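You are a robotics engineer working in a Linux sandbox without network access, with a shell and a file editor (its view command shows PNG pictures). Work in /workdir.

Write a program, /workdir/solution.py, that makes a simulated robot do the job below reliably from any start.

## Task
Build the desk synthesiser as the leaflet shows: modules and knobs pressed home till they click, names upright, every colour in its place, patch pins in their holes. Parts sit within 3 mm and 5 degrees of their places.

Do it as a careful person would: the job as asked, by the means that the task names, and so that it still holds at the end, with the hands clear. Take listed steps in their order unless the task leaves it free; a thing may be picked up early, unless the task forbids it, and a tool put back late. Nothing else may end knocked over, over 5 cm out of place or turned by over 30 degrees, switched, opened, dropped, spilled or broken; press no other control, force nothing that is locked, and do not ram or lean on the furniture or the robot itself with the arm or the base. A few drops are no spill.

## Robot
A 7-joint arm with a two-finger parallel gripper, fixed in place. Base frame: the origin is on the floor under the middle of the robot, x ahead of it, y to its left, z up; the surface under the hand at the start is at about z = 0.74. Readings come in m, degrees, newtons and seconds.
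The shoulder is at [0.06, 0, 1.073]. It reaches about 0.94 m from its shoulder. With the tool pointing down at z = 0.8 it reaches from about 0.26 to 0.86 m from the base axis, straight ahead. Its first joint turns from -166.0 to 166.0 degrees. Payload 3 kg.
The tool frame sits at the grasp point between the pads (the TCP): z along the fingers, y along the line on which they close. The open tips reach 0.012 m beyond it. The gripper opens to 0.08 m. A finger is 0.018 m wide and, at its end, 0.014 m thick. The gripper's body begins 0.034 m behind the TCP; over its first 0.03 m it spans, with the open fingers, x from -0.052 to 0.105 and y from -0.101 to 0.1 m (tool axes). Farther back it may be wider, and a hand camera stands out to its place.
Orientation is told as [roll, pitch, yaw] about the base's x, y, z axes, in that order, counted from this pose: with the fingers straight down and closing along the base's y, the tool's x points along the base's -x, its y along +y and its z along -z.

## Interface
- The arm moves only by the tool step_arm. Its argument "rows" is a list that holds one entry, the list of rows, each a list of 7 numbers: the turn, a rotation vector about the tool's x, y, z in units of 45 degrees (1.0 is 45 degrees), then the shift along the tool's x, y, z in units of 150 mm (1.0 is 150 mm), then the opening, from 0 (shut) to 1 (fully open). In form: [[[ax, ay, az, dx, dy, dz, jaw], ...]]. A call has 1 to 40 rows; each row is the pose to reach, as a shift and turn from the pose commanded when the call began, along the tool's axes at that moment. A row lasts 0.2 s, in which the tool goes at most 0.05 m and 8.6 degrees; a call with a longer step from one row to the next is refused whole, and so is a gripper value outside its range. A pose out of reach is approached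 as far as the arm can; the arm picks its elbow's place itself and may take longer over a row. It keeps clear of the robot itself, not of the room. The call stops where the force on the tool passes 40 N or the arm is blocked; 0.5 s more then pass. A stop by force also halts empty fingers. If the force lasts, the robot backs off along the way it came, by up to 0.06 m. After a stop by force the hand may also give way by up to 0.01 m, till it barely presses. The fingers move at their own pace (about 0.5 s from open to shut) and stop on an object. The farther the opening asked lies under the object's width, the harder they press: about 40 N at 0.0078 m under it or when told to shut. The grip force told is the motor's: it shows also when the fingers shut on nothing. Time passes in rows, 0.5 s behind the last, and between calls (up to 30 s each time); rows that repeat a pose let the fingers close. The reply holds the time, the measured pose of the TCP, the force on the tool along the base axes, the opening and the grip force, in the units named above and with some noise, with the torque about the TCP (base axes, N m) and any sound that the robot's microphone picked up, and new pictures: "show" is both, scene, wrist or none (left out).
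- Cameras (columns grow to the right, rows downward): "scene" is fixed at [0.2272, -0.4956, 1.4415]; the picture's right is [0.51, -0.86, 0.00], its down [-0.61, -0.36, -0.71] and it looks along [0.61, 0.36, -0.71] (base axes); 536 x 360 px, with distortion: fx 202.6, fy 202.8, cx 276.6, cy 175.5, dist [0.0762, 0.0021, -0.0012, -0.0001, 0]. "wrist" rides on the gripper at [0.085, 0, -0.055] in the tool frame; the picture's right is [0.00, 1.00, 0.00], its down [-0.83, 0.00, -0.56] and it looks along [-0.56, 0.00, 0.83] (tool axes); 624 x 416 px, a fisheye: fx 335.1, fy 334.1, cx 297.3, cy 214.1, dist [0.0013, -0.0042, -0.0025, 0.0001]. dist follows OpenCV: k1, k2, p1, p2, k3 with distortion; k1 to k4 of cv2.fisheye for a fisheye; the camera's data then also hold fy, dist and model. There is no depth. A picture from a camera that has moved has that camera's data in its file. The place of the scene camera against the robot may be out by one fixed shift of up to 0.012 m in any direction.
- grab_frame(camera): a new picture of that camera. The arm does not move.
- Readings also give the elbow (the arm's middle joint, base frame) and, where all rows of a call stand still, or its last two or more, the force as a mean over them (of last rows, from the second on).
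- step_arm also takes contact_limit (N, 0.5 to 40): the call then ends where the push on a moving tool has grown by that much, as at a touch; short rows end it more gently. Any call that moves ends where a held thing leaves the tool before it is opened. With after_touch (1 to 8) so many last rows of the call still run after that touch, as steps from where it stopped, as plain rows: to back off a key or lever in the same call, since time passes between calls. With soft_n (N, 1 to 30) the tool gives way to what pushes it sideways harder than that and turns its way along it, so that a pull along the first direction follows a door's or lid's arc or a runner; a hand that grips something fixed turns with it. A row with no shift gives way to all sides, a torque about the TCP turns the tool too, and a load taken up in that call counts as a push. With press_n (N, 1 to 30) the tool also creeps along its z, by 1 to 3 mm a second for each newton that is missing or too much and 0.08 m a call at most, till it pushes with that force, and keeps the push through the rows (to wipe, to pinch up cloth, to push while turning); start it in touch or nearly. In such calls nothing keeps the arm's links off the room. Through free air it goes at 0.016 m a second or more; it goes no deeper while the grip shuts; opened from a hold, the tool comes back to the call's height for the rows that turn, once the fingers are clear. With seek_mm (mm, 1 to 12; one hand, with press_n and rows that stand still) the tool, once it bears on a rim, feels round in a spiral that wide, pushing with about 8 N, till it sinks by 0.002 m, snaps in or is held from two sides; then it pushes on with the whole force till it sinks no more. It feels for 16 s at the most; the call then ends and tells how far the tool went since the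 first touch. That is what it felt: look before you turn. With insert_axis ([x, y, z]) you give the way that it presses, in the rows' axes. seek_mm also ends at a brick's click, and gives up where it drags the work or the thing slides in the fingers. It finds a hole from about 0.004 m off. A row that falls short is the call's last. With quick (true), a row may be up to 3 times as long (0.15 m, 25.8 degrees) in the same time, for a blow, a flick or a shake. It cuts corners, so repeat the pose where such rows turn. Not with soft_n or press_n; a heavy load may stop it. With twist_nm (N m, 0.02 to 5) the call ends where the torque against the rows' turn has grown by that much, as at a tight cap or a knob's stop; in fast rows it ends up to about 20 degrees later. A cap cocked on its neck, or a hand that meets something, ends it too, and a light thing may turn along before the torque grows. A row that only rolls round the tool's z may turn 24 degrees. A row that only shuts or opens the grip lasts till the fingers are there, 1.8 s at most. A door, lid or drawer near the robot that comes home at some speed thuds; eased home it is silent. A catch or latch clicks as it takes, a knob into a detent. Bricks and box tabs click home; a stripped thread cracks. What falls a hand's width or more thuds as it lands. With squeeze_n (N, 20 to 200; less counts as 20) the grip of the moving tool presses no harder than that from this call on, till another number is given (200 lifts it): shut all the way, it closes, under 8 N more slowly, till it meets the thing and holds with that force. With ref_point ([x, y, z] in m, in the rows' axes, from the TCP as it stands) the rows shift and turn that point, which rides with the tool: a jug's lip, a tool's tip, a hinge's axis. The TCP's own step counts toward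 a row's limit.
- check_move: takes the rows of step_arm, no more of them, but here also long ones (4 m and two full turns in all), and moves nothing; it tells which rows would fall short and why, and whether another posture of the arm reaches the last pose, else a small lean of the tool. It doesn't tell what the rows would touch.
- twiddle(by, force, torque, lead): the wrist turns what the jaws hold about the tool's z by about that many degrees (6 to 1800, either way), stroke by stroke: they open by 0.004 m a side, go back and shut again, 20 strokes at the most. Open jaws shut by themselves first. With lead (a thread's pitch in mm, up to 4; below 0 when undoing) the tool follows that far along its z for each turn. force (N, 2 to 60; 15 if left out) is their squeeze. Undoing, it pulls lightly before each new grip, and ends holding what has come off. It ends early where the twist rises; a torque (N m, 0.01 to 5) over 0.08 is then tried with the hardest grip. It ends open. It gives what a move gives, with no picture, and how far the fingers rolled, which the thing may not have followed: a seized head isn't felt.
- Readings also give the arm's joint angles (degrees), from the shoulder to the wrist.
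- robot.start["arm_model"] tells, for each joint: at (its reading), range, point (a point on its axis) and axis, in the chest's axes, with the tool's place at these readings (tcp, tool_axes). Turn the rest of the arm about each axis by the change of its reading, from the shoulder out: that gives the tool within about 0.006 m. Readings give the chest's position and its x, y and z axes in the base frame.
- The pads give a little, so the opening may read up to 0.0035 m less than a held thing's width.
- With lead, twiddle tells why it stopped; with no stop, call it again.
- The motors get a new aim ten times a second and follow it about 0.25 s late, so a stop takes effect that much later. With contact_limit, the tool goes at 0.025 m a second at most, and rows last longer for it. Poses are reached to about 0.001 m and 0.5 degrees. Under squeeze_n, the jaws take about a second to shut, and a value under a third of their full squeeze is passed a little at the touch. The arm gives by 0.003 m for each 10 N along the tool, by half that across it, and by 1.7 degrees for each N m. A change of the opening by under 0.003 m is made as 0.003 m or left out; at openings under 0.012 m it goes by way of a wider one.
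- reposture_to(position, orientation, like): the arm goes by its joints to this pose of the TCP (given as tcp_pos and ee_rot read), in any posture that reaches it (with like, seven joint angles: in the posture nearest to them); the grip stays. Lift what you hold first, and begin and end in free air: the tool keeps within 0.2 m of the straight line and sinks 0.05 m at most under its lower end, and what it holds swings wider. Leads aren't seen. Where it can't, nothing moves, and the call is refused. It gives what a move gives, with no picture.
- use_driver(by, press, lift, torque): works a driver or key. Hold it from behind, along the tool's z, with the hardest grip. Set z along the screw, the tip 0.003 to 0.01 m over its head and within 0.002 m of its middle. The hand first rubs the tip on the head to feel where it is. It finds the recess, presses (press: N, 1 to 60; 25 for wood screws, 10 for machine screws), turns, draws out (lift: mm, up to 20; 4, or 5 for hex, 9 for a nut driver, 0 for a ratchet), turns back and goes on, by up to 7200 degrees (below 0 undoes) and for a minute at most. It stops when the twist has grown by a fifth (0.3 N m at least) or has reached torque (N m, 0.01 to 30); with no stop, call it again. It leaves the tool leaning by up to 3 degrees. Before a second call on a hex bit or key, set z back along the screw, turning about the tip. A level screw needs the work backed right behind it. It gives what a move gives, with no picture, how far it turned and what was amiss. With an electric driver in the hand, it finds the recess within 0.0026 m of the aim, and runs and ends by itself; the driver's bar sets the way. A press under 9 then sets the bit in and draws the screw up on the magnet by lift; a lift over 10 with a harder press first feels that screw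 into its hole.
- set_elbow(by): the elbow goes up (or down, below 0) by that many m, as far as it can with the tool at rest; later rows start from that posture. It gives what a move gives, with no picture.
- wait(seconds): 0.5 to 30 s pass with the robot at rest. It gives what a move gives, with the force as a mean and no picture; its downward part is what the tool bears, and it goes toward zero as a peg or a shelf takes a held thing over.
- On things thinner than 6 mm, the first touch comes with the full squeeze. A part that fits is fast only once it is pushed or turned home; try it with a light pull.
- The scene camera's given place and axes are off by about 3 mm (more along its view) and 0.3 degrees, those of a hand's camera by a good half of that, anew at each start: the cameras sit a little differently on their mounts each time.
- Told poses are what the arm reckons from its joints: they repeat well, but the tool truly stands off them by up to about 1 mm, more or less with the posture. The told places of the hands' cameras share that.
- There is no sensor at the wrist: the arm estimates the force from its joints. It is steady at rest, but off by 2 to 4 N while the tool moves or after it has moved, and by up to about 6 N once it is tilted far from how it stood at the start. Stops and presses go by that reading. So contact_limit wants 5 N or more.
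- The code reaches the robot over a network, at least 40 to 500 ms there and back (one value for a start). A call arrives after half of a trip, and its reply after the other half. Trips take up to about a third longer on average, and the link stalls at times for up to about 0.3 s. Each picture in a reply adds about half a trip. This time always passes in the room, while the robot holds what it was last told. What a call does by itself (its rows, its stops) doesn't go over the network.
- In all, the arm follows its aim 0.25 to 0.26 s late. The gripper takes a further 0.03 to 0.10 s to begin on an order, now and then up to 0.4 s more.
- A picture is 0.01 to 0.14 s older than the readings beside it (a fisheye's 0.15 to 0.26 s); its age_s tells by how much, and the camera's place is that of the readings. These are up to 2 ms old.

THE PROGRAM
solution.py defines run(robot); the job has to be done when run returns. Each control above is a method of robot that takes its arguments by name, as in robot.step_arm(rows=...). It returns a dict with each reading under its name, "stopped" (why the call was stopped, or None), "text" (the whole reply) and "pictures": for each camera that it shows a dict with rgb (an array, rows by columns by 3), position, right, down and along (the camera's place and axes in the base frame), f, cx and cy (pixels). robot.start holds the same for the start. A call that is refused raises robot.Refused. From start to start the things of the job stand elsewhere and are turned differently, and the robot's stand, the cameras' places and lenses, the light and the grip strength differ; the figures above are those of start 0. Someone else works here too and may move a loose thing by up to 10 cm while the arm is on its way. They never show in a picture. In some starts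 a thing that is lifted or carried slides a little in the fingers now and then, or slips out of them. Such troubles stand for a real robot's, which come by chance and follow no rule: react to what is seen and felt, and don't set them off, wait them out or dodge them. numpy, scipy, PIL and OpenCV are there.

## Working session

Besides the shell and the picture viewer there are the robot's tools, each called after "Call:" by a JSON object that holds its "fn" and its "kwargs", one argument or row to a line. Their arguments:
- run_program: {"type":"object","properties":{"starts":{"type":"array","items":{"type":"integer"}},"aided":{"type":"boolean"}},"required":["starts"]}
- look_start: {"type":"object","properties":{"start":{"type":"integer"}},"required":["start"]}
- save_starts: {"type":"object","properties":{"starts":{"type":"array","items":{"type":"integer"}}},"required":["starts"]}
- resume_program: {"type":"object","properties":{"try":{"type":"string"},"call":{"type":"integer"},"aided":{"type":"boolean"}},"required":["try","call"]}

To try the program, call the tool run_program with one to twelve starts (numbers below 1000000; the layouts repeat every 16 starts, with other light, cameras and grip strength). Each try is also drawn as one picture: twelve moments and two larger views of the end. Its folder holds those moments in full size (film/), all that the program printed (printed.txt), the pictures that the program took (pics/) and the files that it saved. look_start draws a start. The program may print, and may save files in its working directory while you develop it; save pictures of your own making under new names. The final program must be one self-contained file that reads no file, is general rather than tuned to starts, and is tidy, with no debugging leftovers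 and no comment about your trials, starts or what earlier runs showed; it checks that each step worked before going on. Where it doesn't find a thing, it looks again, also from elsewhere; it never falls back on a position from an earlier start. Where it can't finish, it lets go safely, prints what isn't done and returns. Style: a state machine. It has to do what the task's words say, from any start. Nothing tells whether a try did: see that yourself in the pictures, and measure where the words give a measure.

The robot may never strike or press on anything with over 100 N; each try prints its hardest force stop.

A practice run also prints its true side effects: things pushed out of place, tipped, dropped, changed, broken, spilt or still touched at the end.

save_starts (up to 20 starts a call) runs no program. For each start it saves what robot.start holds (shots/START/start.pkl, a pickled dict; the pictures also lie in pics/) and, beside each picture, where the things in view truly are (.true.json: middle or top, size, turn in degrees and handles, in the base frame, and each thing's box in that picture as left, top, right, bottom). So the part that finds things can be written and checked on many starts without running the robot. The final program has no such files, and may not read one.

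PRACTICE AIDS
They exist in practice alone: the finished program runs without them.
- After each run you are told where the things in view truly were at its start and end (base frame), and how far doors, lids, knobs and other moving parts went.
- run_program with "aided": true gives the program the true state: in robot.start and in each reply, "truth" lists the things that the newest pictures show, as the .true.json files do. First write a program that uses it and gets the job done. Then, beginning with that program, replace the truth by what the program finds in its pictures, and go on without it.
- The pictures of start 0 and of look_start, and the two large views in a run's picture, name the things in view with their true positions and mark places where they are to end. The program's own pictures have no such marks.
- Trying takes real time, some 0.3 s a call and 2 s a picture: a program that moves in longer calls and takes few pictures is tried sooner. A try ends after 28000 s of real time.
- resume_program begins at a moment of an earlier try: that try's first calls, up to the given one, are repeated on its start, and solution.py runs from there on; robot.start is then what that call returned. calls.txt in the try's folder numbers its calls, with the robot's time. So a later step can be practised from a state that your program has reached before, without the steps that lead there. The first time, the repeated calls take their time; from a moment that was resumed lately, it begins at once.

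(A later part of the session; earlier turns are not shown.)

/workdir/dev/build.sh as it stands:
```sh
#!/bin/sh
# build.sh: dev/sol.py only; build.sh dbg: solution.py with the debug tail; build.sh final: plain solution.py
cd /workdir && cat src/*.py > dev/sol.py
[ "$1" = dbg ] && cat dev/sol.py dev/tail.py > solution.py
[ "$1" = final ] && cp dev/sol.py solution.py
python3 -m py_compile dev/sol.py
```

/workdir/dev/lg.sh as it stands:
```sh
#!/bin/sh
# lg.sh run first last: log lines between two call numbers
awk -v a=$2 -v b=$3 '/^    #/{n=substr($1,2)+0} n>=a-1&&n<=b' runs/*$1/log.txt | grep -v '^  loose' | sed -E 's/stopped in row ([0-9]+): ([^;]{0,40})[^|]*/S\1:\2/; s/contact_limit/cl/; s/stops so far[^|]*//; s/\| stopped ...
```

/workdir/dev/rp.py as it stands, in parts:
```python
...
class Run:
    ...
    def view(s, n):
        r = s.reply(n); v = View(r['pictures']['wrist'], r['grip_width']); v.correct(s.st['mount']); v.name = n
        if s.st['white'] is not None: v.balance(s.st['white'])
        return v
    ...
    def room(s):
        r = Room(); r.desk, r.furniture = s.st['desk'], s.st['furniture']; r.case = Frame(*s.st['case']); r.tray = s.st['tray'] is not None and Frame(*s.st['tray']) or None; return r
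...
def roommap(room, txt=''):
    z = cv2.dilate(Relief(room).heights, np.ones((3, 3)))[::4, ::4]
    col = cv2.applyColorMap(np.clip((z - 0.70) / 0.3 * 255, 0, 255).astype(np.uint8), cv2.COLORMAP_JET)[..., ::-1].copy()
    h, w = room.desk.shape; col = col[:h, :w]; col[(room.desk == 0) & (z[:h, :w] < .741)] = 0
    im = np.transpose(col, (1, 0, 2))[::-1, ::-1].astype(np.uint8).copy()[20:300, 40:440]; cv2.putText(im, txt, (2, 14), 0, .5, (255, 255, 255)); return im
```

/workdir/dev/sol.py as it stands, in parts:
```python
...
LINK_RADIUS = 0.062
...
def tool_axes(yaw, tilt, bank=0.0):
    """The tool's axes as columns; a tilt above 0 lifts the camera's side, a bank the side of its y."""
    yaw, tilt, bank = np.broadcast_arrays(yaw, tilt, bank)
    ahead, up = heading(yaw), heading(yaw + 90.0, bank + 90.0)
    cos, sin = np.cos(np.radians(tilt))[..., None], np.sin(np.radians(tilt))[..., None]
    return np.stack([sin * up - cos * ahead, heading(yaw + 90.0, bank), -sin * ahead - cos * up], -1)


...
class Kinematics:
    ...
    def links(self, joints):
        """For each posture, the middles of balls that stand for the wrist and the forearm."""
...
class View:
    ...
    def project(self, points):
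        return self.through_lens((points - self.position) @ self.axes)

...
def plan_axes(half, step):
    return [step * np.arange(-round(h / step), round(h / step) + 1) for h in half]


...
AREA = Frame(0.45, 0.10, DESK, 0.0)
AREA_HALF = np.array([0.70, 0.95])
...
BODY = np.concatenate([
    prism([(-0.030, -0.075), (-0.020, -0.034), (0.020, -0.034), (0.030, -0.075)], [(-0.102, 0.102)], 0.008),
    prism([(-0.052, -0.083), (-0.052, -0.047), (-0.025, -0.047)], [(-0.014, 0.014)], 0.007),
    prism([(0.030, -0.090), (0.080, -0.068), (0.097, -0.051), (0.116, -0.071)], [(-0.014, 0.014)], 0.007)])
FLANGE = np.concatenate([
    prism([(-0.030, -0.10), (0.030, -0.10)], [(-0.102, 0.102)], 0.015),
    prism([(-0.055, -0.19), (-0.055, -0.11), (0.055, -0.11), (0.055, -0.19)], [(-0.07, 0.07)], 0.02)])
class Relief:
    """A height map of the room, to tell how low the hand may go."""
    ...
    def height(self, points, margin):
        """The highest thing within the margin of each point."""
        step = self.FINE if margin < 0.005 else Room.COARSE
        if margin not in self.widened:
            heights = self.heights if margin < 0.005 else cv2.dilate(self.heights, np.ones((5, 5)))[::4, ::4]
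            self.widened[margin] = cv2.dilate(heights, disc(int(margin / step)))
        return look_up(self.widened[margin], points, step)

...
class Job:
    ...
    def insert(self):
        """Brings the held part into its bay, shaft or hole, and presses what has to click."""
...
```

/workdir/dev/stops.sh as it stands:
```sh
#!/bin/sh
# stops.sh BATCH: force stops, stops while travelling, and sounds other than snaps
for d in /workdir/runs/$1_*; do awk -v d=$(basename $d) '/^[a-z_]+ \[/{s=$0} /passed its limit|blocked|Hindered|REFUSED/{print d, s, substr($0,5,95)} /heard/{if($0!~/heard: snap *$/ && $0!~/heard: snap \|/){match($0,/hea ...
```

```bash
cd /workdir && sh dev/lg.sh 023_start80 294 306 210; sh dev/lg.sh 023_start81 393 404 150; grep '#387' runs/023_start81/log.txt | cut -c1-400
```

```text
    #293 step n7  PIC t1124 [0.4663, 0.3278, 0.9404] F[-0.8, -0.6, -0.3] w0.0798  
  case [  0.4685   0.3555   0.78   217.4827] mount [ 0.0007  0.0006  0.0014 -0.0054  0.002  -0.0001]
choose [red pin in A1 try 2]
  part red pin [0.8656 0.0786 0.746 ] ax[0.54 0.84 0.  ] q0.76 f0
inspect [red pin in C2 try 0]
    #294 step n30  PIC t1132 [0.8637, 0.1376, 0.8769] F[-2.2, -1.2, -0.5] w0.0798  
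    #295 step n4  PIC t1134 [0.8235, 0.0361, 0.896] F[-1.9, -0.3, 0.1] w0.0798  
  part red pin [0.8652 0.0776 0.746 ] ax[0.6 0.8 0. ] q0.71 f0
plan [red pin in C2 try 1]
  grasp [0.8704 0.0818 0.7547] yaw 323 tilt -16 bank 0 open 0.043 c[ 0.0039 -0.0065  0.0079] lean -127 v1.95 -> None
grip [red pin in C2 try 1]
    #296 step n2  t1137 [0.8273, 0.0394, 0.8876] F[-1.0, -0.5, 0.9] w0.0427  
    #297 step n22 cl=12.0 t1143 [0.8651, 0.0766, 0.8566] F[0.1, -0.6, -0.4] w0.0427  
    #298 step n8  t1146 [0.8699, 0.082, 0.7755] F[0.1, -2.2, -0.2] w0.0427  
    #299 step n5 cl=8.0 t1148 [0.8706, 0.0812, 0.7549] F[-0.3, -1.6, 0.7] w0.0427 S5:the force on the tool passed its limit a
    #300 step n3  t1150 [0.8706, 0.0813, 0.7549] F[-0.3, -1.5, 0.6] w0.0322  
    #301 step n2  t1151 [0.8707, 0.0812, 0.7726] F[-0.3, -1.8, -1.3] w0.0322  
set_down [red pin in C2 try 1]
    #302 step n25  t1158 [0.601, 0.0512, 0.7736] F[-0.8, -0.6, 0.4] w0.0322  
    #303 step n3 cl=8.0 t1159 [0.601, 0.0509, 0.7611] F[-0.5, 0.3, 0.5] w0.0322  
    #304 step n2  t1161 [0.6008, 0.0509, 0.7611] F[-0.6, 0.1, 0.6] w0.0403  
    #305 step n3  t1162 [0.6009, 0.0504, 0.7962] F[-0.2, -0.5, -1.7] w0.0403  
inspect [red pin in C2 try 1]
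    #306 step n6  PIC t1165 [0.6585, 0.0802, 0.8821] F[-1.7, -0.4, 0.5] w0.0801  
    #392 step n3  t1175 [0.6317, 0.1725, 0.7964] F[1.9, 2.0, -1.2] w0.0187  
    #393 step n27  PIC t1181 [0.5159, 0.456, 0.9422] F[1.7, 2.4, 1.5] w0.0799  
    #394 set_ n0  t1183 [0.516, 0.4559, 0.9418] F[1.6, 2.0, 1.5] w0.0799  out of reach, approached as far as the arm can: row 1 | 
    #395 step n1  PIC t1185 [0.5162, 0.4558, 0.9418] F[1.9, 2.0, 1.3] w0.0799  
inspect [green pin in D1 try 1]
    #396 step n18  PIC t1190 [0.6738, 0.1991, 0.883] F[0.6, 1.6, 0.5] w0.0799  
    #397 set_ n0  t1192 [0.6736, 0.1984, 0.8829] F[1.7, 0.5, 0.0] w0.0799  out of reach, approached as far as the arm can: row 1 | 
    #398 step n1  PIC t1193 [0.6735, 0.1985, 0.8827] F[1.6, 0.4, 0.0] w0.0799  
    #399 step n4  PIC t1195 [0.5654, 0.1794, 0.883] F[1.0, 1.0, -0.6] w0.0799  
  part green pin [0.6237 0.1658 0.752 ] ax[-0.77 -0.63 -0.  ] q0.71 f1
plan [green pin in D1 try 2]
  grasp [0.6311 0.1719 0.7613] yaw 39 tilt 50 bank 0 open 0.022 c[-0.001  -0.      0.0133] lean -40 v1.73 -> [0.6389 0.3887 0.79  ]
  cpu 5
grip [green pin in D1 try 2]
    #400 step n12  t1205 [0.6302, 0.1722, 0.7813] F[0.2, 1.0, -1.0] w0.0223  
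    #401 step n5 cl=8.0 t1207 [0.6318, 0.1724, 0.7613] F[-0.2, 1.8, -0.7] w0.0223  
    #402 step n3  t1208 [0.6315, 0.1722, 0.7614] F[0.1, 1.6, -1.3] w0.0108  
    #403 step n2  t1210 [0.6316, 0.1726, 0.7791] F[1.0, 1.3, -2.7] w0.0108  
insert [green pin in D1 try 2]
    #404 step n22  t1216 [0.6459, 0.3813, 0.8208] F[1.9, 2.1, -0.4] w0.0108  
    #387 step n3 press_n=10.0 seek_mm=5 t1162 [0.643, 0.3794, 0.8108] F[3.8, 0.2, 8.6] w0.0108  the tool went since the first touch: [-0.0038, -0.0028, -0.0021] | stops so far: 1, the hardest at 40 N
```

```bash
cd /workdir/dev && cat > /tmp/a.py <<'E'
import sys; sys.path.insert(0,'/workdir/dev')
from rp import *
R=Run('023_start80'); room=R.room(); rel=Relief(room)
r=R.calls[299][2]; p=np.array(r['tcp_pos']); ax=tool_axes(323.,-16.); print(r['text'][:900])
for nm,P in (('body',BODY),('fl',FLANGE)):
  for m in (0.005,0.012,0.02,0.03):
    W=p+P@ax.T; h=rel.height(W,m); i=np.argmin(W[:,2]-h); print(nm,m,W[i].round(3),h[i].round(3),P[i].round(3))
L=R.K.links(np.radians([r['joint angles']]))[0]; print((L[:,2]-LINK_RADIUS-rel.height(L,0.048)).round(3))
v=R.view(295); im=v.rgb.copy()
z=room.furniture; x,y=plan_axes(AREA_HALF,.004); e=(z>.83)&~(cv2.erode(np.uint8(z>.83),np.ones((3,3)))>0); ij=np.argwhere(e); P=np.c_[AREA.x+x[ij[:,1]],AREA.y+y[ij[:,0]],z[e]]
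ims=[]
for n in (294,295):
    v=R.view(n); im=v.rgb.copy()
    for u in v.project(P[np.linalg.norm(P-p,axis=1)<.25]): cv2.circle(im,tuple(int(a) for a in u),1,(0,255,0),-1)
    ims.append(im)
cv2.imwrite('/workdir/v/a.png',np.hstack(ims)[...,::-1])
E
python3 /tmp/a.py
```

```text
clock: 1148.1
tcp_pos: [0.8706, 0.0812, 0.7549]
ee_rot: [0.0, -16.2, -37.3]
wrist_force: [-0.3, -1.6, 0.7]
moment: [0.23, -0.01, 0.11]
grip_width: 0.0427
finger_force: 0.1
joint angles: [19.9, 74.5, -23.0, 52.9, 13.5, 44.3, 43.8]
elbow: [0.376, 0.0801, 1.0839]
joints allow a turn about the tool's z of: [80.0, -270.0]
chest position: [0.0, 0.0, 1.0731]
chest axes: [[1.0, 0.0, 0.0], [0.0, 1.0, 0.0], [0.0, 0.0, 1.0]]
stops so far: 1, the hardest at 40 N
stopped in row 5: the force on the tool passed its limit at 40 N (the readings are from after the stop); the commanded pose is now the measured one
body 0.005 [0.776 0.135 0.777] 0.761 [ 0.097 -0.014 -0.051]
body 0.012 [0.776 0.135 0.777] 0.761 [ 0.097 -0.014 -0.051]
body 0.02 [0.892 0.048 0.814] 0.86 [-0.052 -0.014 -0.047]
body 0.03 [ 0.817 -0.006  0.793] 0.86 [-0.02  -0.102 -0.034]
fl 0.005 [0.799 0.08  0.843] 0.761 [ 0.03  -0.044 -0.1  ]
fl 0.012 [0.79  0.069 0.843] 0.761 [ 0.03  -0.058 -0.1  ]
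fl 0.02 [0.846 0.012 0.876] 0.86 [-0.055 -0.07  -0.11 ]
fl 0.03 [0.846 0.012 0.876] 0.86 [-0.055 -0.07  -0.11 ]
[0.076 0.134 0.192 0.115 0.106 0.097 0.127 0.168 0.201 0.247]
```

View /workdir/v/a.png

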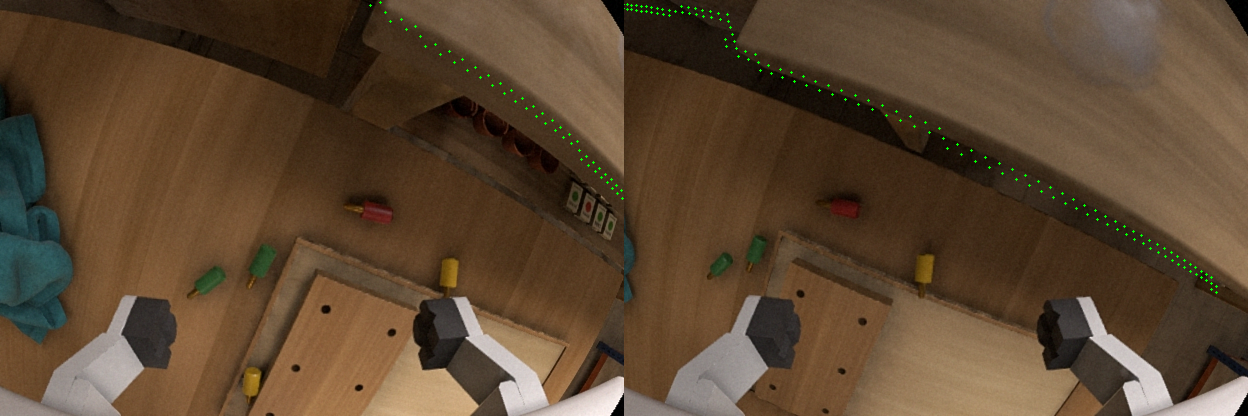

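```bash
cd /workdir && sh dev/build.sh dbg
```

```text
(no output)
```

Call:
{"fn": "run_program", "kwargs": {
  "starts": [80,87,88,89,90,91,92,93,94,95]
}}

```text
start 80: the program ran to its end; ended at 1162 s after 408 calls; force stops 0; side effects: none; picture: runs/024_start80/film.png
truly, at the start (base frame, m): synthesiser case middle [0.468, 0.357, 0.762], turned -142.0 degrees; patch pin middle [0.766, 0.284, 0.746], turned 30.0 degrees; patch pin middle [0.868, 0.085, 0.746], turned -34.0 degrees; patch pin middle [0.798, 0.046, 0.749], turned 24.0 degrees; patch pin middle [0.859, 0.167, 0.746], turned -140.0 degrees; patch pin middle [0.861, 0.208, 0.746], turned 16.0 degrees; oscillator module middle [0.324, 0.59, 0.769], turned -48.0 degrees; filter module middle [0.264, 0.434, 0.769], turned -48.0 degrees; envelope module middle [0.274, 0.646, 0.769], turned -48.0 degrees; echo module middle [0.163, 0.544, 0.769], turned -48.0 degrees; output module middle [0.375, 0.535, 0.769], turned -48.0 degrees; round knob middle [0.624, 0.225, 0.748], turned 118.0 degrees; round knob middle [0.668, 0.053, 0.754], turned 45.0 degrees; round knob middle [0.616, 0.001, 0.754], turned -123.0 degrees; round knob middle [0.507, 0.128, 0.748], turned 110.0 degrees; round knob middle [0.669, -0.079, 0.748], turned -90.0 degrees
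truly, at the end (base frame, m): synthesiser case middle [0.468, 0.357, 0.762], turned -142.0 degrees; patch pin middle [0.412, 0.285, 0.783], turned -153.0 degrees; patch pin middle [0.364, 0.276, 0.783], turned -156.0 degrees; patch pin middle [0.368, 0.308, 0.783], turned 125.0 degrees; patch pin middle [0.32, 0.298, 0.783], turned 51.0 degrees; patch pin middle [0.36, 0.245, 0.783], turned 42.0 degrees; patch pin middle [0.372, 0.338, 0.783], turned -38.0 degrees; oscillator module middle [0.58, 0.443, 0.777], turned -142.0 degrees; filter module middle [0.544, 0.416, 0.777], turned -142.0 degrees; envelope module middle [0.508, 0.388, 0.777], turned -142.0 degrees; echo module middle [0.471, 0.359, 0.777], turned -142.0 degrees; output module middle [0.435, 0.331, 0.777], turned -142.0 degrees; round knob middle [0.456, 0.304, 0.793], turned 108.0 degrees; round knob middle [0.56, 0.47, 0.793], turned 38.0 degrees; round knob middle [0.492, 0.333, 0.793], turned -128.0 degrees; round knob middle [0.529, 0.361, 0.793], turned 102.0 degrees
truly, parts that move: kitchen scale tare button slides from 0 (shut) to 2 (open) mm: -0 at the start, -0 to -0 on the way, -0 at the end
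fitted 20 calls 409 real 1585 MB 331 pops 1 missed@321 nudge@323 missed@334

start 87: the program ran to its end; ended at 956 s after 391 calls; force stops 0; side effects: none; picture: runs/024_start87/film.png
truly, at the start (base frame, m): synthesiser case middle [0.309, 0.431, 0.762], turned 51.0 degrees; patch pin middle [0.581, 0.285, 0.752], turned 135.0 degrees; patch pin middle [0.66, 0.068, 0.746], turned 122.0 degrees; patch pin middle [0.658, 0.142, 0.756], turned 151.0 degrees; patch pin middle [0.546, 0.396, 0.746], turned -8.0 degrees; patch pin middle [0.679, 0.205, 0.764], turned -45.0 degrees; patch pin middle [0.506, 0.367, 0.746], turned 136.0 degrees; oscillator module middle [0.202, 0.7, 0.769], turned -44.0 degrees; filter module middle [0.151, 0.54, 0.769], turned -44.0 degrees; envelope module middle [0.148, 0.752, 0.769], turned -44.0 degrees; echo module middle [0.042, 0.622, 0.769], turned -41.0 degrees; output module middle [0.256, 0.647, 0.769], turned -44.0 degrees; round knob middle [0.446, 0.098, 0.754], turned 29.0 degrees; round knob middle [0.532, 0.036, 0.754], turned 163.0 degrees; round knob middle [0.732, 0.17, 0.748], turned 37.0 degrees; round knob middle [0.451, 0.219, 0.748], turned -6.0 degrees
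truly, at the end (base frame, m): synthesiser case middle [0.308, 0.43, 0.762], turned 51.0 degrees; patch pin middle [0.39, 0.533, 0.783], turned -114.0 degrees; patch pin middle [0.346, 0.513, 0.783], turned -24.0 degrees; patch pin middle [0.438, 0.523, 0.783], turned 158.0 degrees; patch pin middle [0.395, 0.503, 0.783], turned -123.0 degrees; patch pin middle [0.387, 0.565, 0.783], turned -23.0 degrees; patch pin middle [0.397, 0.472, 0.783], turned -134.0 degrees; oscillator module middle [0.22, 0.319, 0.777], turned 51.0 degrees; filter module middle [0.248, 0.355, 0.777], turned 51.0 degrees; envelope module middle [0.277, 0.391, 0.777], turned 51.0 degrees; echo module middle [0.306, 0.427, 0.777], turned 51.0 degrees; output module middle [0.335, 0.463, 0.777], turned 51.0 degrees; round knob middle [0.193, 0.341, 0.793], turned 33.0 degrees; round knob middle [0.275, 0.334, 0.793], turned -145.0 degrees; round knob middle [0.304, 0.37, 0.793], turned -71.0 degrees; round knob middle [0.251, 0.413, 0.793], turned -2.0 degrees
fitted 20 calls 392 real 1375 MB 332 pops 0 missed@63 gone@65

start 88: the program ran to its end; ended at 904 s after 367 calls; force stops 0; side effects: none; picture: runs/024_start88/film.png
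truly, at the start (base frame, m): synthesiser case middle [0.481, 0.405, 0.762], turned -102.0 degrees; patch pin middle [0.752, 0.343, 0.746], turned 115.0 degrees; patch pin middle [0.732, 0.147, 0.752], turned -94.0 degrees; patch pin middle [0.759, 0.157, 0.752], turned -121.0 degrees; patch pin middle [0.699, 0.351, 0.746], turned -28.0 degrees; patch pin middle [0.82, 0.205, 0.764], turned -45.0 degrees; patch pin middle [0.737, 0.386, 0.746], turned -63.0 degrees; oscillator module middle [0.335, 0.683, 0.769], turned -46.0 degrees; filter module middle [0.28, 0.525, 0.769], turned -46.0 degrees; envelope module middle [0.283, 0.737, 0.769], turned -46.0 degrees; echo module middle [0.175, 0.632, 0.769], turned -46.0 degrees; output module middle [0.387, 0.629, 0.769], turned -46.0 degrees; round knob middle [0.663, 0.174, 0.754], turned 69.0 degrees; round knob middle [0.689, 0.119, 0.754], turned 99.0 degrees; round knob middle [0.651, 0.0, 0.748], turned 97.0 degrees; round knob middle [0.633, 0.159, 0.754], turned 45.0 degrees
truly, at the end (base frame, m): synthesiser case middle [0.48, 0.404, 0.762], turned -102.0 degrees; patch pin middle [0.452, 0.275, 0.783], turned 112.0 degrees; patch pin middle [0.482, 0.313, 0.783], turned -147.0 degrees; patch pin middle [0.435, 0.302, 0.783], turned -147.0 degrees; patch pin middle [0.404, 0.263, 0.783], turned 94.0 degrees; patch pin middle [0.468, 0.248, 0.783], turned 33.0 degrees; patch pin middle [0.418, 0.328, 0.783], turned 65.0 degrees; oscillator module middle [0.51, 0.542, 0.777], turned -102.0 degrees; filter module middle [0.5, 0.497, 0.777], turned -102.0 degrees; envelope module middle [0.491, 0.452, 0.777], turned -102.0 degrees; echo module middle [0.481, 0.408, 0.777], turned -103.0 degrees;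 output module middle [0.471, 0.363, 0.777], turned -102.0 degrees; round knob middle [0.544, 0.535, 0.793], turned 70.0 degrees; round knob middle [0.467, 0.505, 0.793], turned 108.0 degrees; round knob middle [0.534, 0.49, 0.793], turned 123.0 degrees; round knob middle [0.477, 0.55, 0.793], turned 48.0 degrees
fitted 20 calls 368 real 1284 MB 331 pops 0

start 89: the program ran to its end; ended at 869 s after 380 calls; force stops 1, the hardest at 40 N; side effects: none; picture: runs/024_start89/film.png
truly, at the start (base frame, m): synthesiser case middle [0.685, -0.069, 0.762], turned 8.0 degrees; patch pin middle [0.725, -0.385, 0.764], turned -90.0 degrees; patch pin middle [0.665, -0.454, 0.746], turned -87.0 degrees; patch pin middle [0.86, -0.269, 0.746], turned -92.0 degrees; patch pin middle [0.655, -0.318, 0.752], turned -172.0 degrees; oscillator module middle [0.74, 0.295, 0.769], turned -90.0 degrees; filter module middle [0.653, 0.094, 0.763], turned 124.0 degrees; envelope module middle [0.74, 0.37, 0.769], turned -90.0 degrees; echo module middle [0.585, 0.346, 0.769], turned -88.0 degrees; output module middle [0.74, 0.22, 0.769], turned -90.0 degrees; round knob middle [0.61, -0.204, 0.748], turned 7.0 degrees; round knob middle [0.627, -0.355, 0.754], turned -171.0 degrees; round knob middle [0.56, -0.385, 0.754], turned 0.0 degrees; round knob middle [0.535, -0.203, 0.748], turned -7.0 degrees; round knob middle [0.532, -0.334, 0.754], turned 68.0 degrees; round knob middle [0.682, -0.388, 0.754], turned 79.0 degrees
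truly, at the end (base frame, m): synthesiser case middle [0.685, -0.069, 0.762], turned 8.0 degrees; patch pin middle [0.816, -0.052, 0.783], turned -72.0 degrees; patch pin middle [0.77, -0.036, 0.783], turned -101.0 degrees; patch pin middle [0.843, -0.092, 0.783], turned 112.0 degrees; patch pin middle [0.797, -0.076, 0.783], turned -172.0 degrees; patch pin middle [0.835, -0.027, 0.783], turned -4.0 degrees; patch pin middle [0.778, -0.102, 0.783], turned 154.0 degrees; oscillator module middle [0.544, -0.088, 0.777], turned 8.0 degrees; filter module middle [0.59, -0.082, 0.777], turned 8.0 degrees; envelope module middle [0.635, -0.076, 0.777], turned 7.0 degrees; echo module middle [0.681, -0.07, 0.777], turned 8.0 degrees; output module middle [0.727, -0.064, 0.777], turned 8.0 degrees; round knob middle [0.54, -0.055, 0.793], turned 31.0 degrees; round knob middle [0.594, -0.116, 0.793], turned 152.0 degrees; round knob middle [0.64, -0.11, 0.793], turned -38.0 degrees; round knob middle [0.631, -0.042, 0.793], turned 15.0 degrees
fitted 20 calls 381 real 1308 MB 330 pops 0 missed@114 unwind@335

start 90: the program ran to its end; ended at 1322 s after 485 calls; force stops 3, the hardest at 40 N; side effects: none; picture: runs/024_start90/film.png
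truly, at the start (base frame, m): synthesiser case middle [0.441, 0.335, 0.762], turned -50.0 degrees; patch pin middle [0.789, 0.248, 0.746], turned 93.0 degrees; patch pin middle [0.705, 0.066, 0.752], turned 64.0 degrees; patch pin middle [0.73, 0.018, 0.746], turned -101.0 degrees; patch pin middle [0.732, 0.263, 0.746], turned -178.0 degrees; patch pin middle [0.75, 0.134, 0.764], turned -45.0 degrees; patch pin middle [0.661, 0.315, 0.746], turned 0.0 degrees; oscillator module middle [0.252, 0.599, 0.769], turned -48.0 degrees; filter module middle [0.192, 0.443, 0.769], turned -48.0 degrees; envelope module middle [0.202, 0.655, 0.769], turned -48.0 degrees; echo module middle [0.127, 0.503, 0.769], turned 157.0 degrees; output module middle [0.303, 0.544, 0.769], turned -48.0 degrees; round knob middle [0.49, 0.125, 0.748], turned 128.0 degrees; round knob middle [0.598, 0.053, 0.754], turned 45.0 degrees; round knob middle [0.598, -0.018, 0.754], turned 45.0 degrees; round knob middle [0.447, 0.082, 0.748], turned 88.0 degrees
truly, at the end (base frame, m): synthesiser case middle [0.441, 0.335, 0.762], turned -49.0 degrees; patch pin middle [0.527, 0.234, 0.783], turned -158.0 degrees; patch pin middle [0.515, 0.283, 0.783], turned -36.0 degrees; patch pin middle [0.508, 0.189, 0.783], turned -125.0 degrees; patch pin middle [0.496, 0.237, 0.783], turned -122.0 degrees; patch pin middle [0.558, 0.232, 0.783], turned -95.0 degrees; patch pin middle [0.465, 0.239, 0.783], turned 96.0 degrees; oscillator module middle [0.348, 0.443, 0.777], turned -50.0 degrees; filter module middle [0.378, 0.408, 0.777], turned -49.0 degrees; envelope module middle [0.408, 0.373, 0.777], turned -49.0 degrees; echo module middle [0.438, 0.338, 0.777], turned -49.0 degrees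; output module middle [0.468, 0.303, 0.777], turned -49.0 degrees; round knob middle [0.494, 0.325, 0.793], turned 133.0 degrees; round knob middle [0.434, 0.395, 0.793], turned 40.0 degrees; round knob middle [0.383, 0.35, 0.793], turned 41.0 degrees; round knob middle [0.353, 0.386, 0.793], turned 69.0 degrees
Not done: the upper knob of the echo module.
fitted 19 calls 486 real 1701 MB 331 pops 0 unwind@50 back_off@203 give_up_part@204 back_off@222 give_up_part@223 back_off@228 give_up_part@229 back_off@234 give_up_part@235 back_off@240 give_up_part@241 search_again@241 search_again@267 gone@277 gone@279 search_again@279 gone@286 back_off@388 give_up_part@389 unwind@392 back_off@445 give_up_part@446 back_off@453 give_up_part@454 back_off@459

start 91: the program ran to its end; ended at 1011 s after 408 calls; force stops 0; side effects: none; picture: runs/024_start91/film.png
truly, at the start (base frame, m): synthesiser case middle [0.576, 0.377, 0.762], turned 52.0 degrees; patch pin middle [0.761, 0.342, 0.746], turned -163.0 degrees; patch pin middle [0.857, 0.116, 0.752], turned -136.0 degrees; patch pin middle [0.836, 0.144, 0.752], turned 49.0 degrees; patch pin middle [0.772, 0.222, 0.746], turned 142.0 degrees; patch pin middle [0.809, 0.076, 0.752], turned -60.0 degrees; patch pin middle [0.779, 0.288, 0.746], turned -112.0 degrees; oscillator module middle [0.448, 0.641, 0.769], turned -35.0 degrees; filter module middle [0.422, 0.475, 0.769], turned -35.0 degrees; envelope module middle [0.386, 0.684, 0.769], turned -35.0 degrees; echo module middle [0.332, 0.543, 0.769], turned -122.0 degrees; output module middle [0.509, 0.598, 0.769], turned -35.0 degrees; round knob middle [0.698, 0.199, 0.748], turned 35.0 degrees; round knob middle [0.774, 0.088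, 0.754], turned 45.0 degrees; round knob middle [0.772, -0.011, 0.754], turned -35.0 degrees; round knob middle [0.812, 0.175, 0.754], turned 145.0 degrees
truly, at the end (base frame, m): synthesiser case middle [0.577, 0.376, 0.762], turned 52.0 degrees; patch pin middle [0.659, 0.48, 0.783], turned -173.0 degrees; patch pin middle [0.614, 0.458, 0.783], turned -123.0 degrees; patch pin middle [0.662, 0.448, 0.783], turned 114.0 degrees; patch pin middle [0.706, 0.469, 0.783], turned 97.0 degrees; patch pin middle [0.666, 0.418, 0.783], turned -127.0 degrees; patch pin middle [0.654, 0.511, 0.783], turned 52.0 degrees; oscillator module middle [0.489, 0.264, 0.777], turned 52.0 degrees; filter module middle [0.517, 0.3, 0.777], turned 52.0 degrees; envelope module middle [0.546, 0.337, 0.777], turned 52.0 degrees; echo module middle [0.574, 0.373, 0.777], turned 52.0 degrees; output module middle [0.603, 0.409, 0.777], turned 52.0 degrees; round knob middle [0.576, 0.43, 0.793], turned 39.0 degrees; round knob middle [0.515, 0.243, 0.793], turned 52.0 degrees; round knob middle [0.547, 0.394, 0.793], turned -31.0 degrees; round knob middle [0.519, 0.358, 0.793], turned 111.0 degrees
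truly, parts that move: heated propagator warmth selector turns from 0 (shut) to 150 (open) degrees: 0 at the start, 0 to 0 on the way, 0 at the end; heated propagator lamp switch turns from 0 (shut) to 48 (open) degrees: -0 at the start, -0 to -0 on the way, -0 at the end
fitted 20 calls 409 real 1500 MB 332 pops 1 noentry@181 missed@226 gone@232 search_again@232 nudge@280 search_again@339

start 92: the program ran to its end; ended at 1197 s after 434 calls; force stops 0; side effects: none; picture: runs/024_start92/film.png
truly, at the start (base frame, m): synthesiser case middle [0.519, 0.405, 0.762], turned -46.0 degrees; patch pin middle [0.706, 0.432, 0.746], turned -73.0 degrees; patch pin middle [0.823, 0.123, 0.756], turned -75.0 degrees; patch pin middle [0.75, 0.205, 0.764], turned -45.0 degrees; patch pin middle [0.803, 0.324, 0.746], turned 25.0 degrees; patch pin middle [0.856, 0.204, 0.752], turned -44.0 degrees; patch pin middle [0.82, 0.278, 0.746], turned 17.0 degrees; oscillator module middle [0.32, 0.671, 0.769], turned -46.0 degrees; filter module middle [0.265, 0.513, 0.769], turned -46.0 degrees; envelope module middle [0.268, 0.725, 0.769], turned -46.0 degrees; echo module middle [0.203, 0.598, 0.769], turned -139.0 degrees; output module middle [0.372, 0.618, 0.769], turned -46.0 degrees; round knob middle [0.562, 0.197, 0.748], turned 57.0 degrees; round knob middle [0.666, 0.137, 0.754], turned 129.0 degrees; round knob middle [0.669, 0.023, 0.754], turned -44.0 degrees; round knob middle [0.626, 0.215, 0.748], turned 27.0 degrees
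truly, at the end (base frame, m): synthesiser case middle [0.518, 0.405, 0.762], turned -46.0 degrees; patch pin middle [0.609, 0.31, 0.783], turned -150.0 degrees; patch pin middle [0.595, 0.357, 0.783], turned 164.0 degrees; patch pin middle [0.578, 0.311, 0.783], turned -46.0 degrees; patch pin middle [0.593, 0.264, 0.783], turned 89.0 degrees; patch pin middle [0.547, 0.311, 0.783], turned 106.0 degrees; patch pin middle [0.64, 0.31, 0.783], turned 30.0 degrees; oscillator module middle [0.42, 0.508, 0.777], turned -47.0 degrees; filter module middle [0.452, 0.475, 0.777], turned -46.0 degrees; envelope module middle [0.483, 0.441, 0.777], turned -46.0 degrees; echo module middle [0.515, 0.408, 0.777], turned -46.0 degrees; output module middle [0.547, 0.375, 0.777], turned -46.0 degrees; round knob middle [0.444, 0.531, 0.793], turned 65.0 degrees; round knob middle [0.508, 0.465, 0.793], turned 128.0 degrees; round knob middle [0.54, 0.432, 0.793], turned 27.0 degrees; round knob middle [0.427, 0.451, 0.793], turned 69.0 degrees
fitted 20 calls 435 real 1603 MB 332 pops 0 missed@133 gone@135 after_slip@212 search_again@287 search_again@313 after_slip@383

start 93: the program ran to its end; ended at 1221 s after 428 calls; force stops 0; side effects: none; picture: runs/024_start93/film.png
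truly, at the start (base frame, m): synthesiser case middle [0.565, 0.35, 0.762], turned -44.0 degrees; patch pin middle [0.872, 0.261, 0.746], turned 53.0 degrees; patch pin middle [0.845, 0.099, 0.75], turned 50.0 degrees; patch pin middle [0.785, 0.17, 0.764], turned -45.0 degrees; patch pin middle [0.69, 0.013, 0.752], turned 100.0 degrees; oscillator module middle [0.35, 0.626, 0.769], turned -45.0 degrees; filter module middle [0.297, 0.467, 0.769], turned -45.0 degrees; envelope module middle [0.297, 0.679, 0.769], turned -45.0 degrees; echo module middle [0.233, 0.537, 0.769], turned -63.0 degrees; output module middle [0.403, 0.573, 0.769], turned -45.0 degrees; round knob middle [0.673, 0.159, 0.754], turned 114.0 degrees; round knob middle [0.704, 0.088, 0.754], turned 45.0 degrees; round knob middle [0.906, 0.132, 0.748], turned -137.0 degrees; round knob middle [0.576, 0.196, 0.748], turned 114.0 degrees; round knob middle [0.73, 0.137, 0.754], turned 100.0 degrees; round knob middle [0.774, 0.131, 0.754], turned 7.0 degrees
truly, at the end (base frame, m): synthesiser case middle [0.565, 0.35, 0.762], turned -44.0 degrees; patch pin middle [0.644, 0.305, 0.783], turned -131.0 degrees; patch pin middle [0.661, 0.259, 0.783], turned 179.0 degrees; patch pin middle [0.63, 0.259, 0.783], turned -43.0 degrees; patch pin middle [0.646, 0.211, 0.783], turned -152.0 degrees; patch pin middle [0.691, 0.26, 0.783], turned -65.0 degrees; patch pin middle [0.598, 0.258, 0.783], turned 31.0 degrees; oscillator module middle [0.463, 0.448, 0.777], turned -44.0 degrees; filter module middle [0.496, 0.416, 0.777], turned -43.0 degrees; envelope module middle [0.529, 0.385, 0.777], turned -44.0 degrees; echo module middle [0.562, 0.353, 0.777], turned -44.0 degrees; output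 module middle [0.596, 0.321, 0.777], turned -44.0 degrees; round knob middle [0.486, 0.473, 0.793], turned 114.0 degrees; round knob middle [0.473, 0.392, 0.793], turned 46.0 degrees; round knob middle [0.519, 0.441, 0.793], turned 22.0 degrees; round knob middle [0.553, 0.409, 0.793], turned 122.0 degrees
fitted 20 calls 429 real 1707 MB 331 pops 0 after_slip@108

start 94: the program ran to its end; ended at 1128 s after 388 calls; force stops 1, the hardest at 40 N; side effects: none; picture: runs/024_start94/film.png
truly, at the start (base frame, m): synthesiser case middle [0.531, 0.344, 0.762], turned -132.0 degrees; patch pin middle [0.8, 0.3, 0.746], turned 130.0 degrees; patch pin middle [0.844, -0.016, 0.746], turned 71.0 degrees; patch pin middle [0.885, 0.03, 0.746], turned -59.0 degrees; patch pin middle [0.721, 0.267, 0.746], turned 179.0 degrees; patch pin middle [0.805, -0.028, 0.746], turned 150.0 degrees; patch pin middle [0.832, 0.277, 0.746], turned -99.0 degrees; oscillator module middle [0.409, 0.609, 0.769], turned -35.0 degrees; filter module middle [0.383, 0.443, 0.769], turned -35.0 degrees; envelope module middle [0.348, 0.652, 0.769], turned -35.0 degrees; echo module middle [0.31, 0.495, 0.769], turned -50.0 degrees; output module middle [0.47, 0.565, 0.769], turned -35.0 degrees; round knob middle [0.674, 0.121, 0.748], turned -153.0 degrees; round knob middle [0.739, 0.053, 0.754], turned 45.0 degrees; round knob middle [0.724, -0.035, 0.754], turned 144.0 degrees; round knob middle [0.601, 0.085, 0.748], turned 11.0 degrees
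truly, at the end (base frame, m): synthesiser case middle [0.531, 0.344, 0.762], turned -132.0 degrees; patch pin middle [0.488, 0.264, 0.783], turned -162.0 degrees; patch pin middle [0.442, 0.247, 0.783], turned 167.0 degrees; patch pin middle [0.395, 0.26, 0.783], turned 166.0 degrees; patch pin middle [0.441, 0.277, 0.783], turned 155.0 degrees; patch pin middle [0.439, 0.308, 0.783], turned -145.0 degrees; patch pin middle [0.443, 0.216, 0.783], turned -77.0 degrees; oscillator module middle [0.627, 0.449, 0.777], turned -133.0 degrees; filter module middle [0.595, 0.415, 0.777], turned -132.0 degrees; envelope module middle [0.565, 0.381, 0.777], turned -132.0 degrees; echo module middle [0.534, 0.347, 0.777], turned -133.0 degrees; output module middle [0.503, 0.313, 0.777], turned -132.0 degrees; round knob middle [0.528, 0.29, 0.793], turned -153.0 degrees; round knob middle [0.602, 0.472, 0.793], turned 48.0 degrees; round knob middle [0.54, 0.404, 0.793], turned 114.0 degrees; round knob middle [0.59, 0.358, 0.793], turned 27.0 degrees
truly, parts that move: kitchen scale tare button slides from 0 (shut) to 2 (open) mm: -0 at the start, -0 to -0 on the way, -0 at the end
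fitted 20 calls 389 real 1566 MB 332 pops 2

start 95: the program ran to its end; ended at 988 s after 395 calls; force stops 0; side effects: none; picture: runs/024_start95/film.png
truly, at the start (base frame, m): synthesiser case middle [0.64, -0.135, 0.762], turned -90.0 degrees; patch pin middle [0.743, -0.24, 0.746], turned -33.0 degrees; patch pin middle [0.626, -0.513, 0.754], turned -165.0 degrees; patch pin middle [0.648, -0.437, 0.752], turned 162.0 degrees; patch pin middle [0.751, -0.31, 0.746], turned -127.0 degrees; patch pin middle [0.774, -0.498, 0.756], turned 97.0 degrees; patch pin middle [0.831, -0.32, 0.746], turned 36.0 degrees; oscillator module middle [0.69, 0.195, 0.769], turned -90.0 degrees; filter module middle [0.54, 0.12, 0.769], turned -90.0 degrees; envelope module middle [0.69, 0.27, 0.769], turned -90.0 degrees; echo module middle [0.54, 0.27, 0.769], turned -90.0 degrees; output module middle [0.69, 0.12, 0.769], turned -90.0 degrees; round knob middle [0.574, -0.373, 0.754], turned -132.0 degrees; round knob middle [0.56, -0.435, 0.754], turned 0.0 degrees; round knob middle [0.503, -0.456, 0.754], turned -80.0 degrees; round knob middle [0.459, -0.301, 0.748], turned 29.0 degrees
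truly, at the end (base frame, m): synthesiser case middle [0.638, -0.135, 0.762], turned -89.0 degrees; patch pin middle [0.661, -0.223, 0.783], turned -127.0 degrees; patch pin middle [0.639, -0.268, 0.783], turned 166.0 degrees; patch pin middle [0.617, -0.245, 0.783], turned 90.0 degrees; patch pin middle [0.596, -0.29, 0.783], turned 139.0 degrees; patch pin middle [0.595, -0.223, 0.783], turned 176.0 degrees; patch pin middle [0.662, -0.289, 0.783], turned -134.0 degrees; oscillator module middle [0.637, 0.007, 0.777], turned -89.0 degrees; filter module middle [0.637, -0.039, 0.777], turned -89.0 degrees; envelope module middle [0.638, -0.085, 0.777], turned -90.0 degrees; echo module middle [0.638, -0.131, 0.777], turned -89.0 degrees; output module middle [0.639, -0.177, 0.777], turned -90.0 degrees; round knob middle [0.671, 0.007, 0.793], turned -130.0 degrees; round knob middle [0.603, 0.006, 0.793], turned 1.0 degrees; round knob middle [0.672, -0.131, 0.793], turned -72.0 degrees; round knob middle [0.672, -0.085, 0.793], turned 26.0 degrees
fitted 20 calls 396 real 1357 MB 332 pops 0 after_slip@54
```

```bash
cd /workdir && sh dev/stops.sh 024 | cut -c1-170; sh dev/lg.sh 024_start90 197 229 170 | grep -v 'set_ n0'
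```

```text
024_start80 insert [lower knob of the oscillator module try 1] #130 heard: pop | stopped in row 4: the force
024_start89 insert [oscillator module try 1] #47 step n6 press_n=28.0 t162 [0.544, -0.0871, 0.8] F[0.9, 2.4, 3.6] w0.0084 stopped in row 3: 
024_start90 grip [lower knob of the envelope module try 1]  Hindered('the hand was stopped on its way')
024_start90 grip [upper knob of the echo module try 1]  Hindered('the hand was stopped on its way')
024_start90 grip [upper knob of the echo module try 3] #227 step n25 contact_limit=12.0 t642 [0.7614, 0.0565, 0.829] F[0.8, -0.1, 0.6] w0.0262 stopped
024_start90 grip [upper knob of the echo module try 3]  Hindered('the hand was stopped on its way')
024_start90 grip [upper knob of the echo module try 5]  Hindered('the hand was stopped on its way')
024_start90 grip [upper knob of the echo module try 7]  Hindered('the hand was stopped on its way')
024_start90 grip [yellow pin in D4 try 1]  Hindered('the hand was stopped on its way')
024_start90 grip [upper knob of the echo module try 8]  Hindered('the hand was stopped on its way')
024_start90 grip [upper knob of the echo module try 10] #452 step n15 contact_limit=12.0 t1240 [0.7623, 0.0575, 0.8275] F[1.3, 0.1, 0.9] w0.0262 stoppe
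024_start90 grip [upper knob of the echo module try 10]  Hindered('the hand was stopped on its way')
024_start90 grip [upper knob of the echo module try 12] #458 step n11 contact_limit=12.0 t1255 [0.773, 0.0715, 0.802] F[-1.9, -0.6, 0.4] w0.0255 stoppe
024_start90 grip [upper knob of the echo module try 12]  Hindered('the hand was stopped on its way')
024_start90 grip [upper knob of the echo module try 14]  Hindered('the hand was stopped on its way')
024_start90 grip [upper knob of the echo module try 8]  Hindered('the hand was stopped on its way')
024_start90 grip [upper knob of the echo module try 10]  Hindered('the hand was stopped on its way')
024_start90 grip [upper knob of the echo module try 12]  Hindered('the hand was stopped on its way')
024_start91 insert [lower knob of the envelope module try 1] #209 heard: pop | stopped in row 3: it sank a
024_start91 insert [lower knob of the envelope module try 1] #210 heard: snap, snap
024_start94 insert [envelope module try 1] #74 step n6 press_n=28.0 t262 [0.5657, 0.3796, 0.7951] F[-5.2, -1.5, 2.5] w0.0087 stopped in ro
024_start94 insert [lower knob of the filter module try 1] #163 heard: pop | stops so far: 1, the hardes
024_start94 insert [lower knob of the filter module try 1] #164 heard: snap, snap | stops so far: 1, the
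024_start94 insert [lower knob of the echo module try 1] #220 heard: pop | stops so far: 1, the hardes
024_start94 insert [lower knob of the echo module try 1] #221 heard: snap, snap | stops so far: 1, the
    #196 step n2  t557 [0.4355, 0.3941, 0.7961] F[1.3, -1.5, -0.6] w0.0231  
    #197 step n3  t559 [0.4351, 0.3951, 0.8252] F[0.7, -0.5, -1.0] w0.0231  
  held off[ 0.0005 -0.      0.0004]
check [upper knob of the envelope module try 1]
    #198 step n10  PIC t562 [0.4684, 0.3296, 0.9407] F[0.5, 0.2, 0.4] w0.0798  
  case [  0.4412   0.3317   0.78   310.2644] mount [ 0.001   0.0005 -0.0009 -0.0061  0.0013  0.0002]
choose [upper knob of the envelope module try 1]
  part cream knob [0.7886 0.067  0.7485] ax[-0. -0. -1.] q0.56 f0
inspect [lower knob of the envelope module try 0]
    #199 step n14  PIC t566 [0.815, 0.1192, 0.8797] F[1.3, 0.8, -0.4] w0.0798  
    #200 step n4  PIC t568 [0.7318, 0.0498, 0.8792] F[1.1, -0.3, -0.9] w0.0798  
  part cream knob [0.7885 0.07   0.7485] ax[-0. -0. -1.] q0.63 f0
plan [lower knob of the envelope module try 1]
  grasp [0.7885 0.07   0.756 ] yaw 315 tilt 0 bank 0 open 0.026 c[0.     0.     0.0075] lean -0 v2.56 -> [0.383  0.3479 0.7929]
grip [lower knob of the envelope module try 1]
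    #201 step n6  t571 [0.7456, 0.0547, 0.8525] F[0.6, -0.2, 0.1] w0.0262  
    #202 step n17 cl=12.0 t574 [0.7665, 0.065, 0.8271] F[1.2, 0.3, 0.4] w0.0262 S9:the force on the tool changed by as much
  !! Hindered('the hand was stopped on its way')
back_off [lower knob of the envelope module try 1]
    #203 step n4  t576 [0.7664, 0.0635, 0.8666] F[1.0, -0.8, -0.7] w0.0262  
give_up_part [lower knob of the envelope module try 2]
choose [lower knob of the envelope module try 2]
  part cream knob [ 0.597  -0.0202  0.7545] ax[-0. -0. -1.] q0.56 f0
inspect [lower knob of the envelope module try 2]
    #204 step n5 cl=12.0 t580 [0.7032, 0.0305, 0.8767] F[0.1, -0.8, -0.2] w0.0798  
    #205 step n5  PIC t582 [0.6506, 0.0058, 0.8849] F[2.0, -0.2, 1.1] w0.0798  
    #206 step n4  PIC t584 [0.5417, 0.0003, 0.8847] F[1.4, -0.5, -1.2] w0.0798  
  part cream knob [ 0.5967 -0.0196  0.7545] ax[-0. -0. -1.] q0.54 f0
plan [lower knob of the envelope module try 3]
  grasp [ 0.5967 -0.0196  0.762 ] yaw 0 tilt 0 bank 0 open 0.026 c[0.     0.     0.0075] lean -0 v2.56 -> [0.383  0.3479 0.7929]
grip [lower knob of the envelope module try 3]
    #207 step n16  t589 [0.5971, -0.0185, 0.7821] F[0.3, -0.9, -0.2] w0.0262  
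    #208 step n5 cl=8.0 t591 [0.5966, -0.0197, 0.7627] F[1.0, -0.1, 0.9] w0.0262  
    #209 step n3  t593 [0.5966, -0.0198, 0.7623] F[0.8, -0.3, -0.2] w0.015  
    #210 step n2  t594 [0.5962, -0.0197, 0.78] F[0.7, -0.7, -0.6] w0.015  
insert [lower knob of the envelope module try 3]
    #211 step n16  t598 [0.3823, 0.3469, 0.8182] F[1.1, -0.9, -1.6] w0.015  
    #212 step n4 cl=8.0 t600 [0.382, 0.3467, 0.811] F[0.7, -1.1, 0.8] w0.015 S4:the force on the tool changed by as much
    #213 step n3 press_n=10.0 seek_mm=5 t606 [0.3828, 0.3497, 0.8014] F[-0.5, -2.1, 3.0] w0.015 S3:it sank and bears again, or is held from
    #214 step n6 press_n=28.0 t608 [0.3829, 0.3497, 0.7962] F[-5.1, -7.2, 24.6] w0.015  heard: snap
    #215 step n1  t609 [0.3829, 0.3497, 0.7962] F[-2.6, -4.5, 14.2] w0.015  
    #216 step n2  t611 [0.3829, 0.3496, 0.7961] F[0.3, -0.4, -1.0] w0.0231  
    #217 step n3  t612 [0.3823, 0.3493, 0.8249] F[1.0, -0.2, -0.2] w0.0231  
  held off[-0.      0.      0.0003]
check [lower knob of the envelope module try 3]
    #218 step n9  PIC t615 [0.4693, 0.3286, 0.941] F[-0.2, -1.1, 0.1] w0.0794  
  case [  0.441    0.3324   0.78   310.2563] mount [ 0.001   0.0005 -0.0009 -0.0061  0.0013  0.0002]
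choose [lower knob of the envelope module try 3]
  part cream knob [0.7885 0.07   0.7485] ax[-0. -0. -1.] q0.63 f1
inspect [upper knob of the echo module try 0]
    #219 step n13  PIC t619 [0.8168, 0.1241, 0.8802] F[0.5, 0.0, -1.6] w0.0794  
    #220 step n4  PIC t621 [0.7316, 0.0529, 0.8792] F[1.0, -0.9, -1.0] w0.0794  
  part cream knob [0.7886 0.0705 0.7485] ax[-0. -0. -1.] q0.63 f1
plan [upper knob of the echo module try 1]
  grasp [0.7886 0.0705 0.756 ] yaw 135 tilt 0 bank 0 open 0.026 c[0.     0.     0.0075] lean -0 v2.41 -> [0.4641 0.3578 0.7929]
grip [upper knob of the echo module try 1]
    #221 step n7 cl=12.0 t628 [0.7845, 0.0686, 0.804] F[1.3, -0.9, -0.7] w0.0262 S4:the force on the tool changed by as much
  !! Hindered('the hand was stopped on its way')
back_off [upper knob of the echo module try 1]
    #222 step n4  t629 [0.7841, 0.0686, 0.8437] F[-0.1, -0.2, 0.1] w0.0262  
give_up_part [upper knob of the echo module try 2]
choose [upper knob of the echo module try 2]
  part cream knob [0.7886 0.0705 0.7485] ax[-0. -0. -1.] q0.63 f2
inspect [upper knob of the echo module try 2]
    #223 step n2 cl=12.0 t632 [0.7949, 0.099, 0.8618] F[1.8, 0.0, 0.0] w0.0798  
    #224 step n3  PIC t633 [0.8069, 0.1272, 0.8793] F[1.5, -1.4, -0.5] w0.0798  
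    #225 step n4  PIC t636 [0.7349, 0.0435, 0.8791] F[1.8, -0.5, -0.6] w0.0798  
  part cream knob [0.7887 0.0707 0.7485] ax[-0. -0. -1.] q0.62 f2
plan [upper knob of the echo module try 3]
  grasp [0.7887 0.0707 0.756 ] yaw 285 tilt 0 bank 0 open 0.026 c[0.     0.     0.0075] lean -0 v2.36 -> [0.4641 0.3578 0.7929]
grip [upper knob of the echo module try 3]
    #226 step n7  t639 [0.7484, 0.0502, 0.8538] F[1.1, -0.2, -0.3] w0.0262  
    #227 step n25 cl=12.0 t642 [0.7614, 0.0565, 0.829] F[0.8, -0.1, 0.6] w0.0262 S9:the force on the tool passed its limit a
  !! Hindered('the hand was stopped on its way')
back_off [upper knob of the echo module try 3]
    #228 step n4  t644 [0.7607, 0.0563, 0.8692] F[0.5, -0.7, 0.1] w0.0262  
give_up_part [upper knob of the echo module try 4]
choose [upper knob of the echo module try 4]
  part cream knob [0.7887 0.0707 0.7485] ax[-0. -0. -1.] q0.62 f3
inspect [upper knob of the echo module try 4]
    #229 step n7 cl=12.0 t647 [0.7987, 0.093, 0.875] F[0.1, -0.2, -0.8] w0.0801  
```

```bash
cd /workdir/dev && cat > dev_chart.py <<'E'
"""dev_chart.py RUN n1 n2: the charted furniture edge drawn into two pictures, and the map."""
from rp import *
R=Run(sys.argv[1]); room=R.room(); rel=Relief(room)
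z=room.furniture; x,y=plan_axes(AREA_HALF,.004); e=(z>.80)&~(cv2.erode(np.uint8(z>.80),np.ones((3,3)))>0); ij=np.argwhere(e); P=np.c_[AREA.x+x[ij[:,1]],AREA.y+y[ij[:,0]],z[e]]
ims=[]
for n in map(int,sys.argv[2:4]):
    v=R.view(n); im=v.rgb.copy()
    for u in v.project(P[np.linalg.norm(P-v.position,axis=1)<.45]): cv2.circle(im,tuple(int(a) for a in u),1,(0,255,0),-1)
    ims.append(cv2.resize(im,(420,280),interpolation=cv2.INTER_AREA))
cv2.imwrite('/workdir/v/a.png',np.hstack(ims+[roommap(room)])[...,::-1])
E
python3 dev_chart.py 024_start90 199 200
```

```text
(no output)
```

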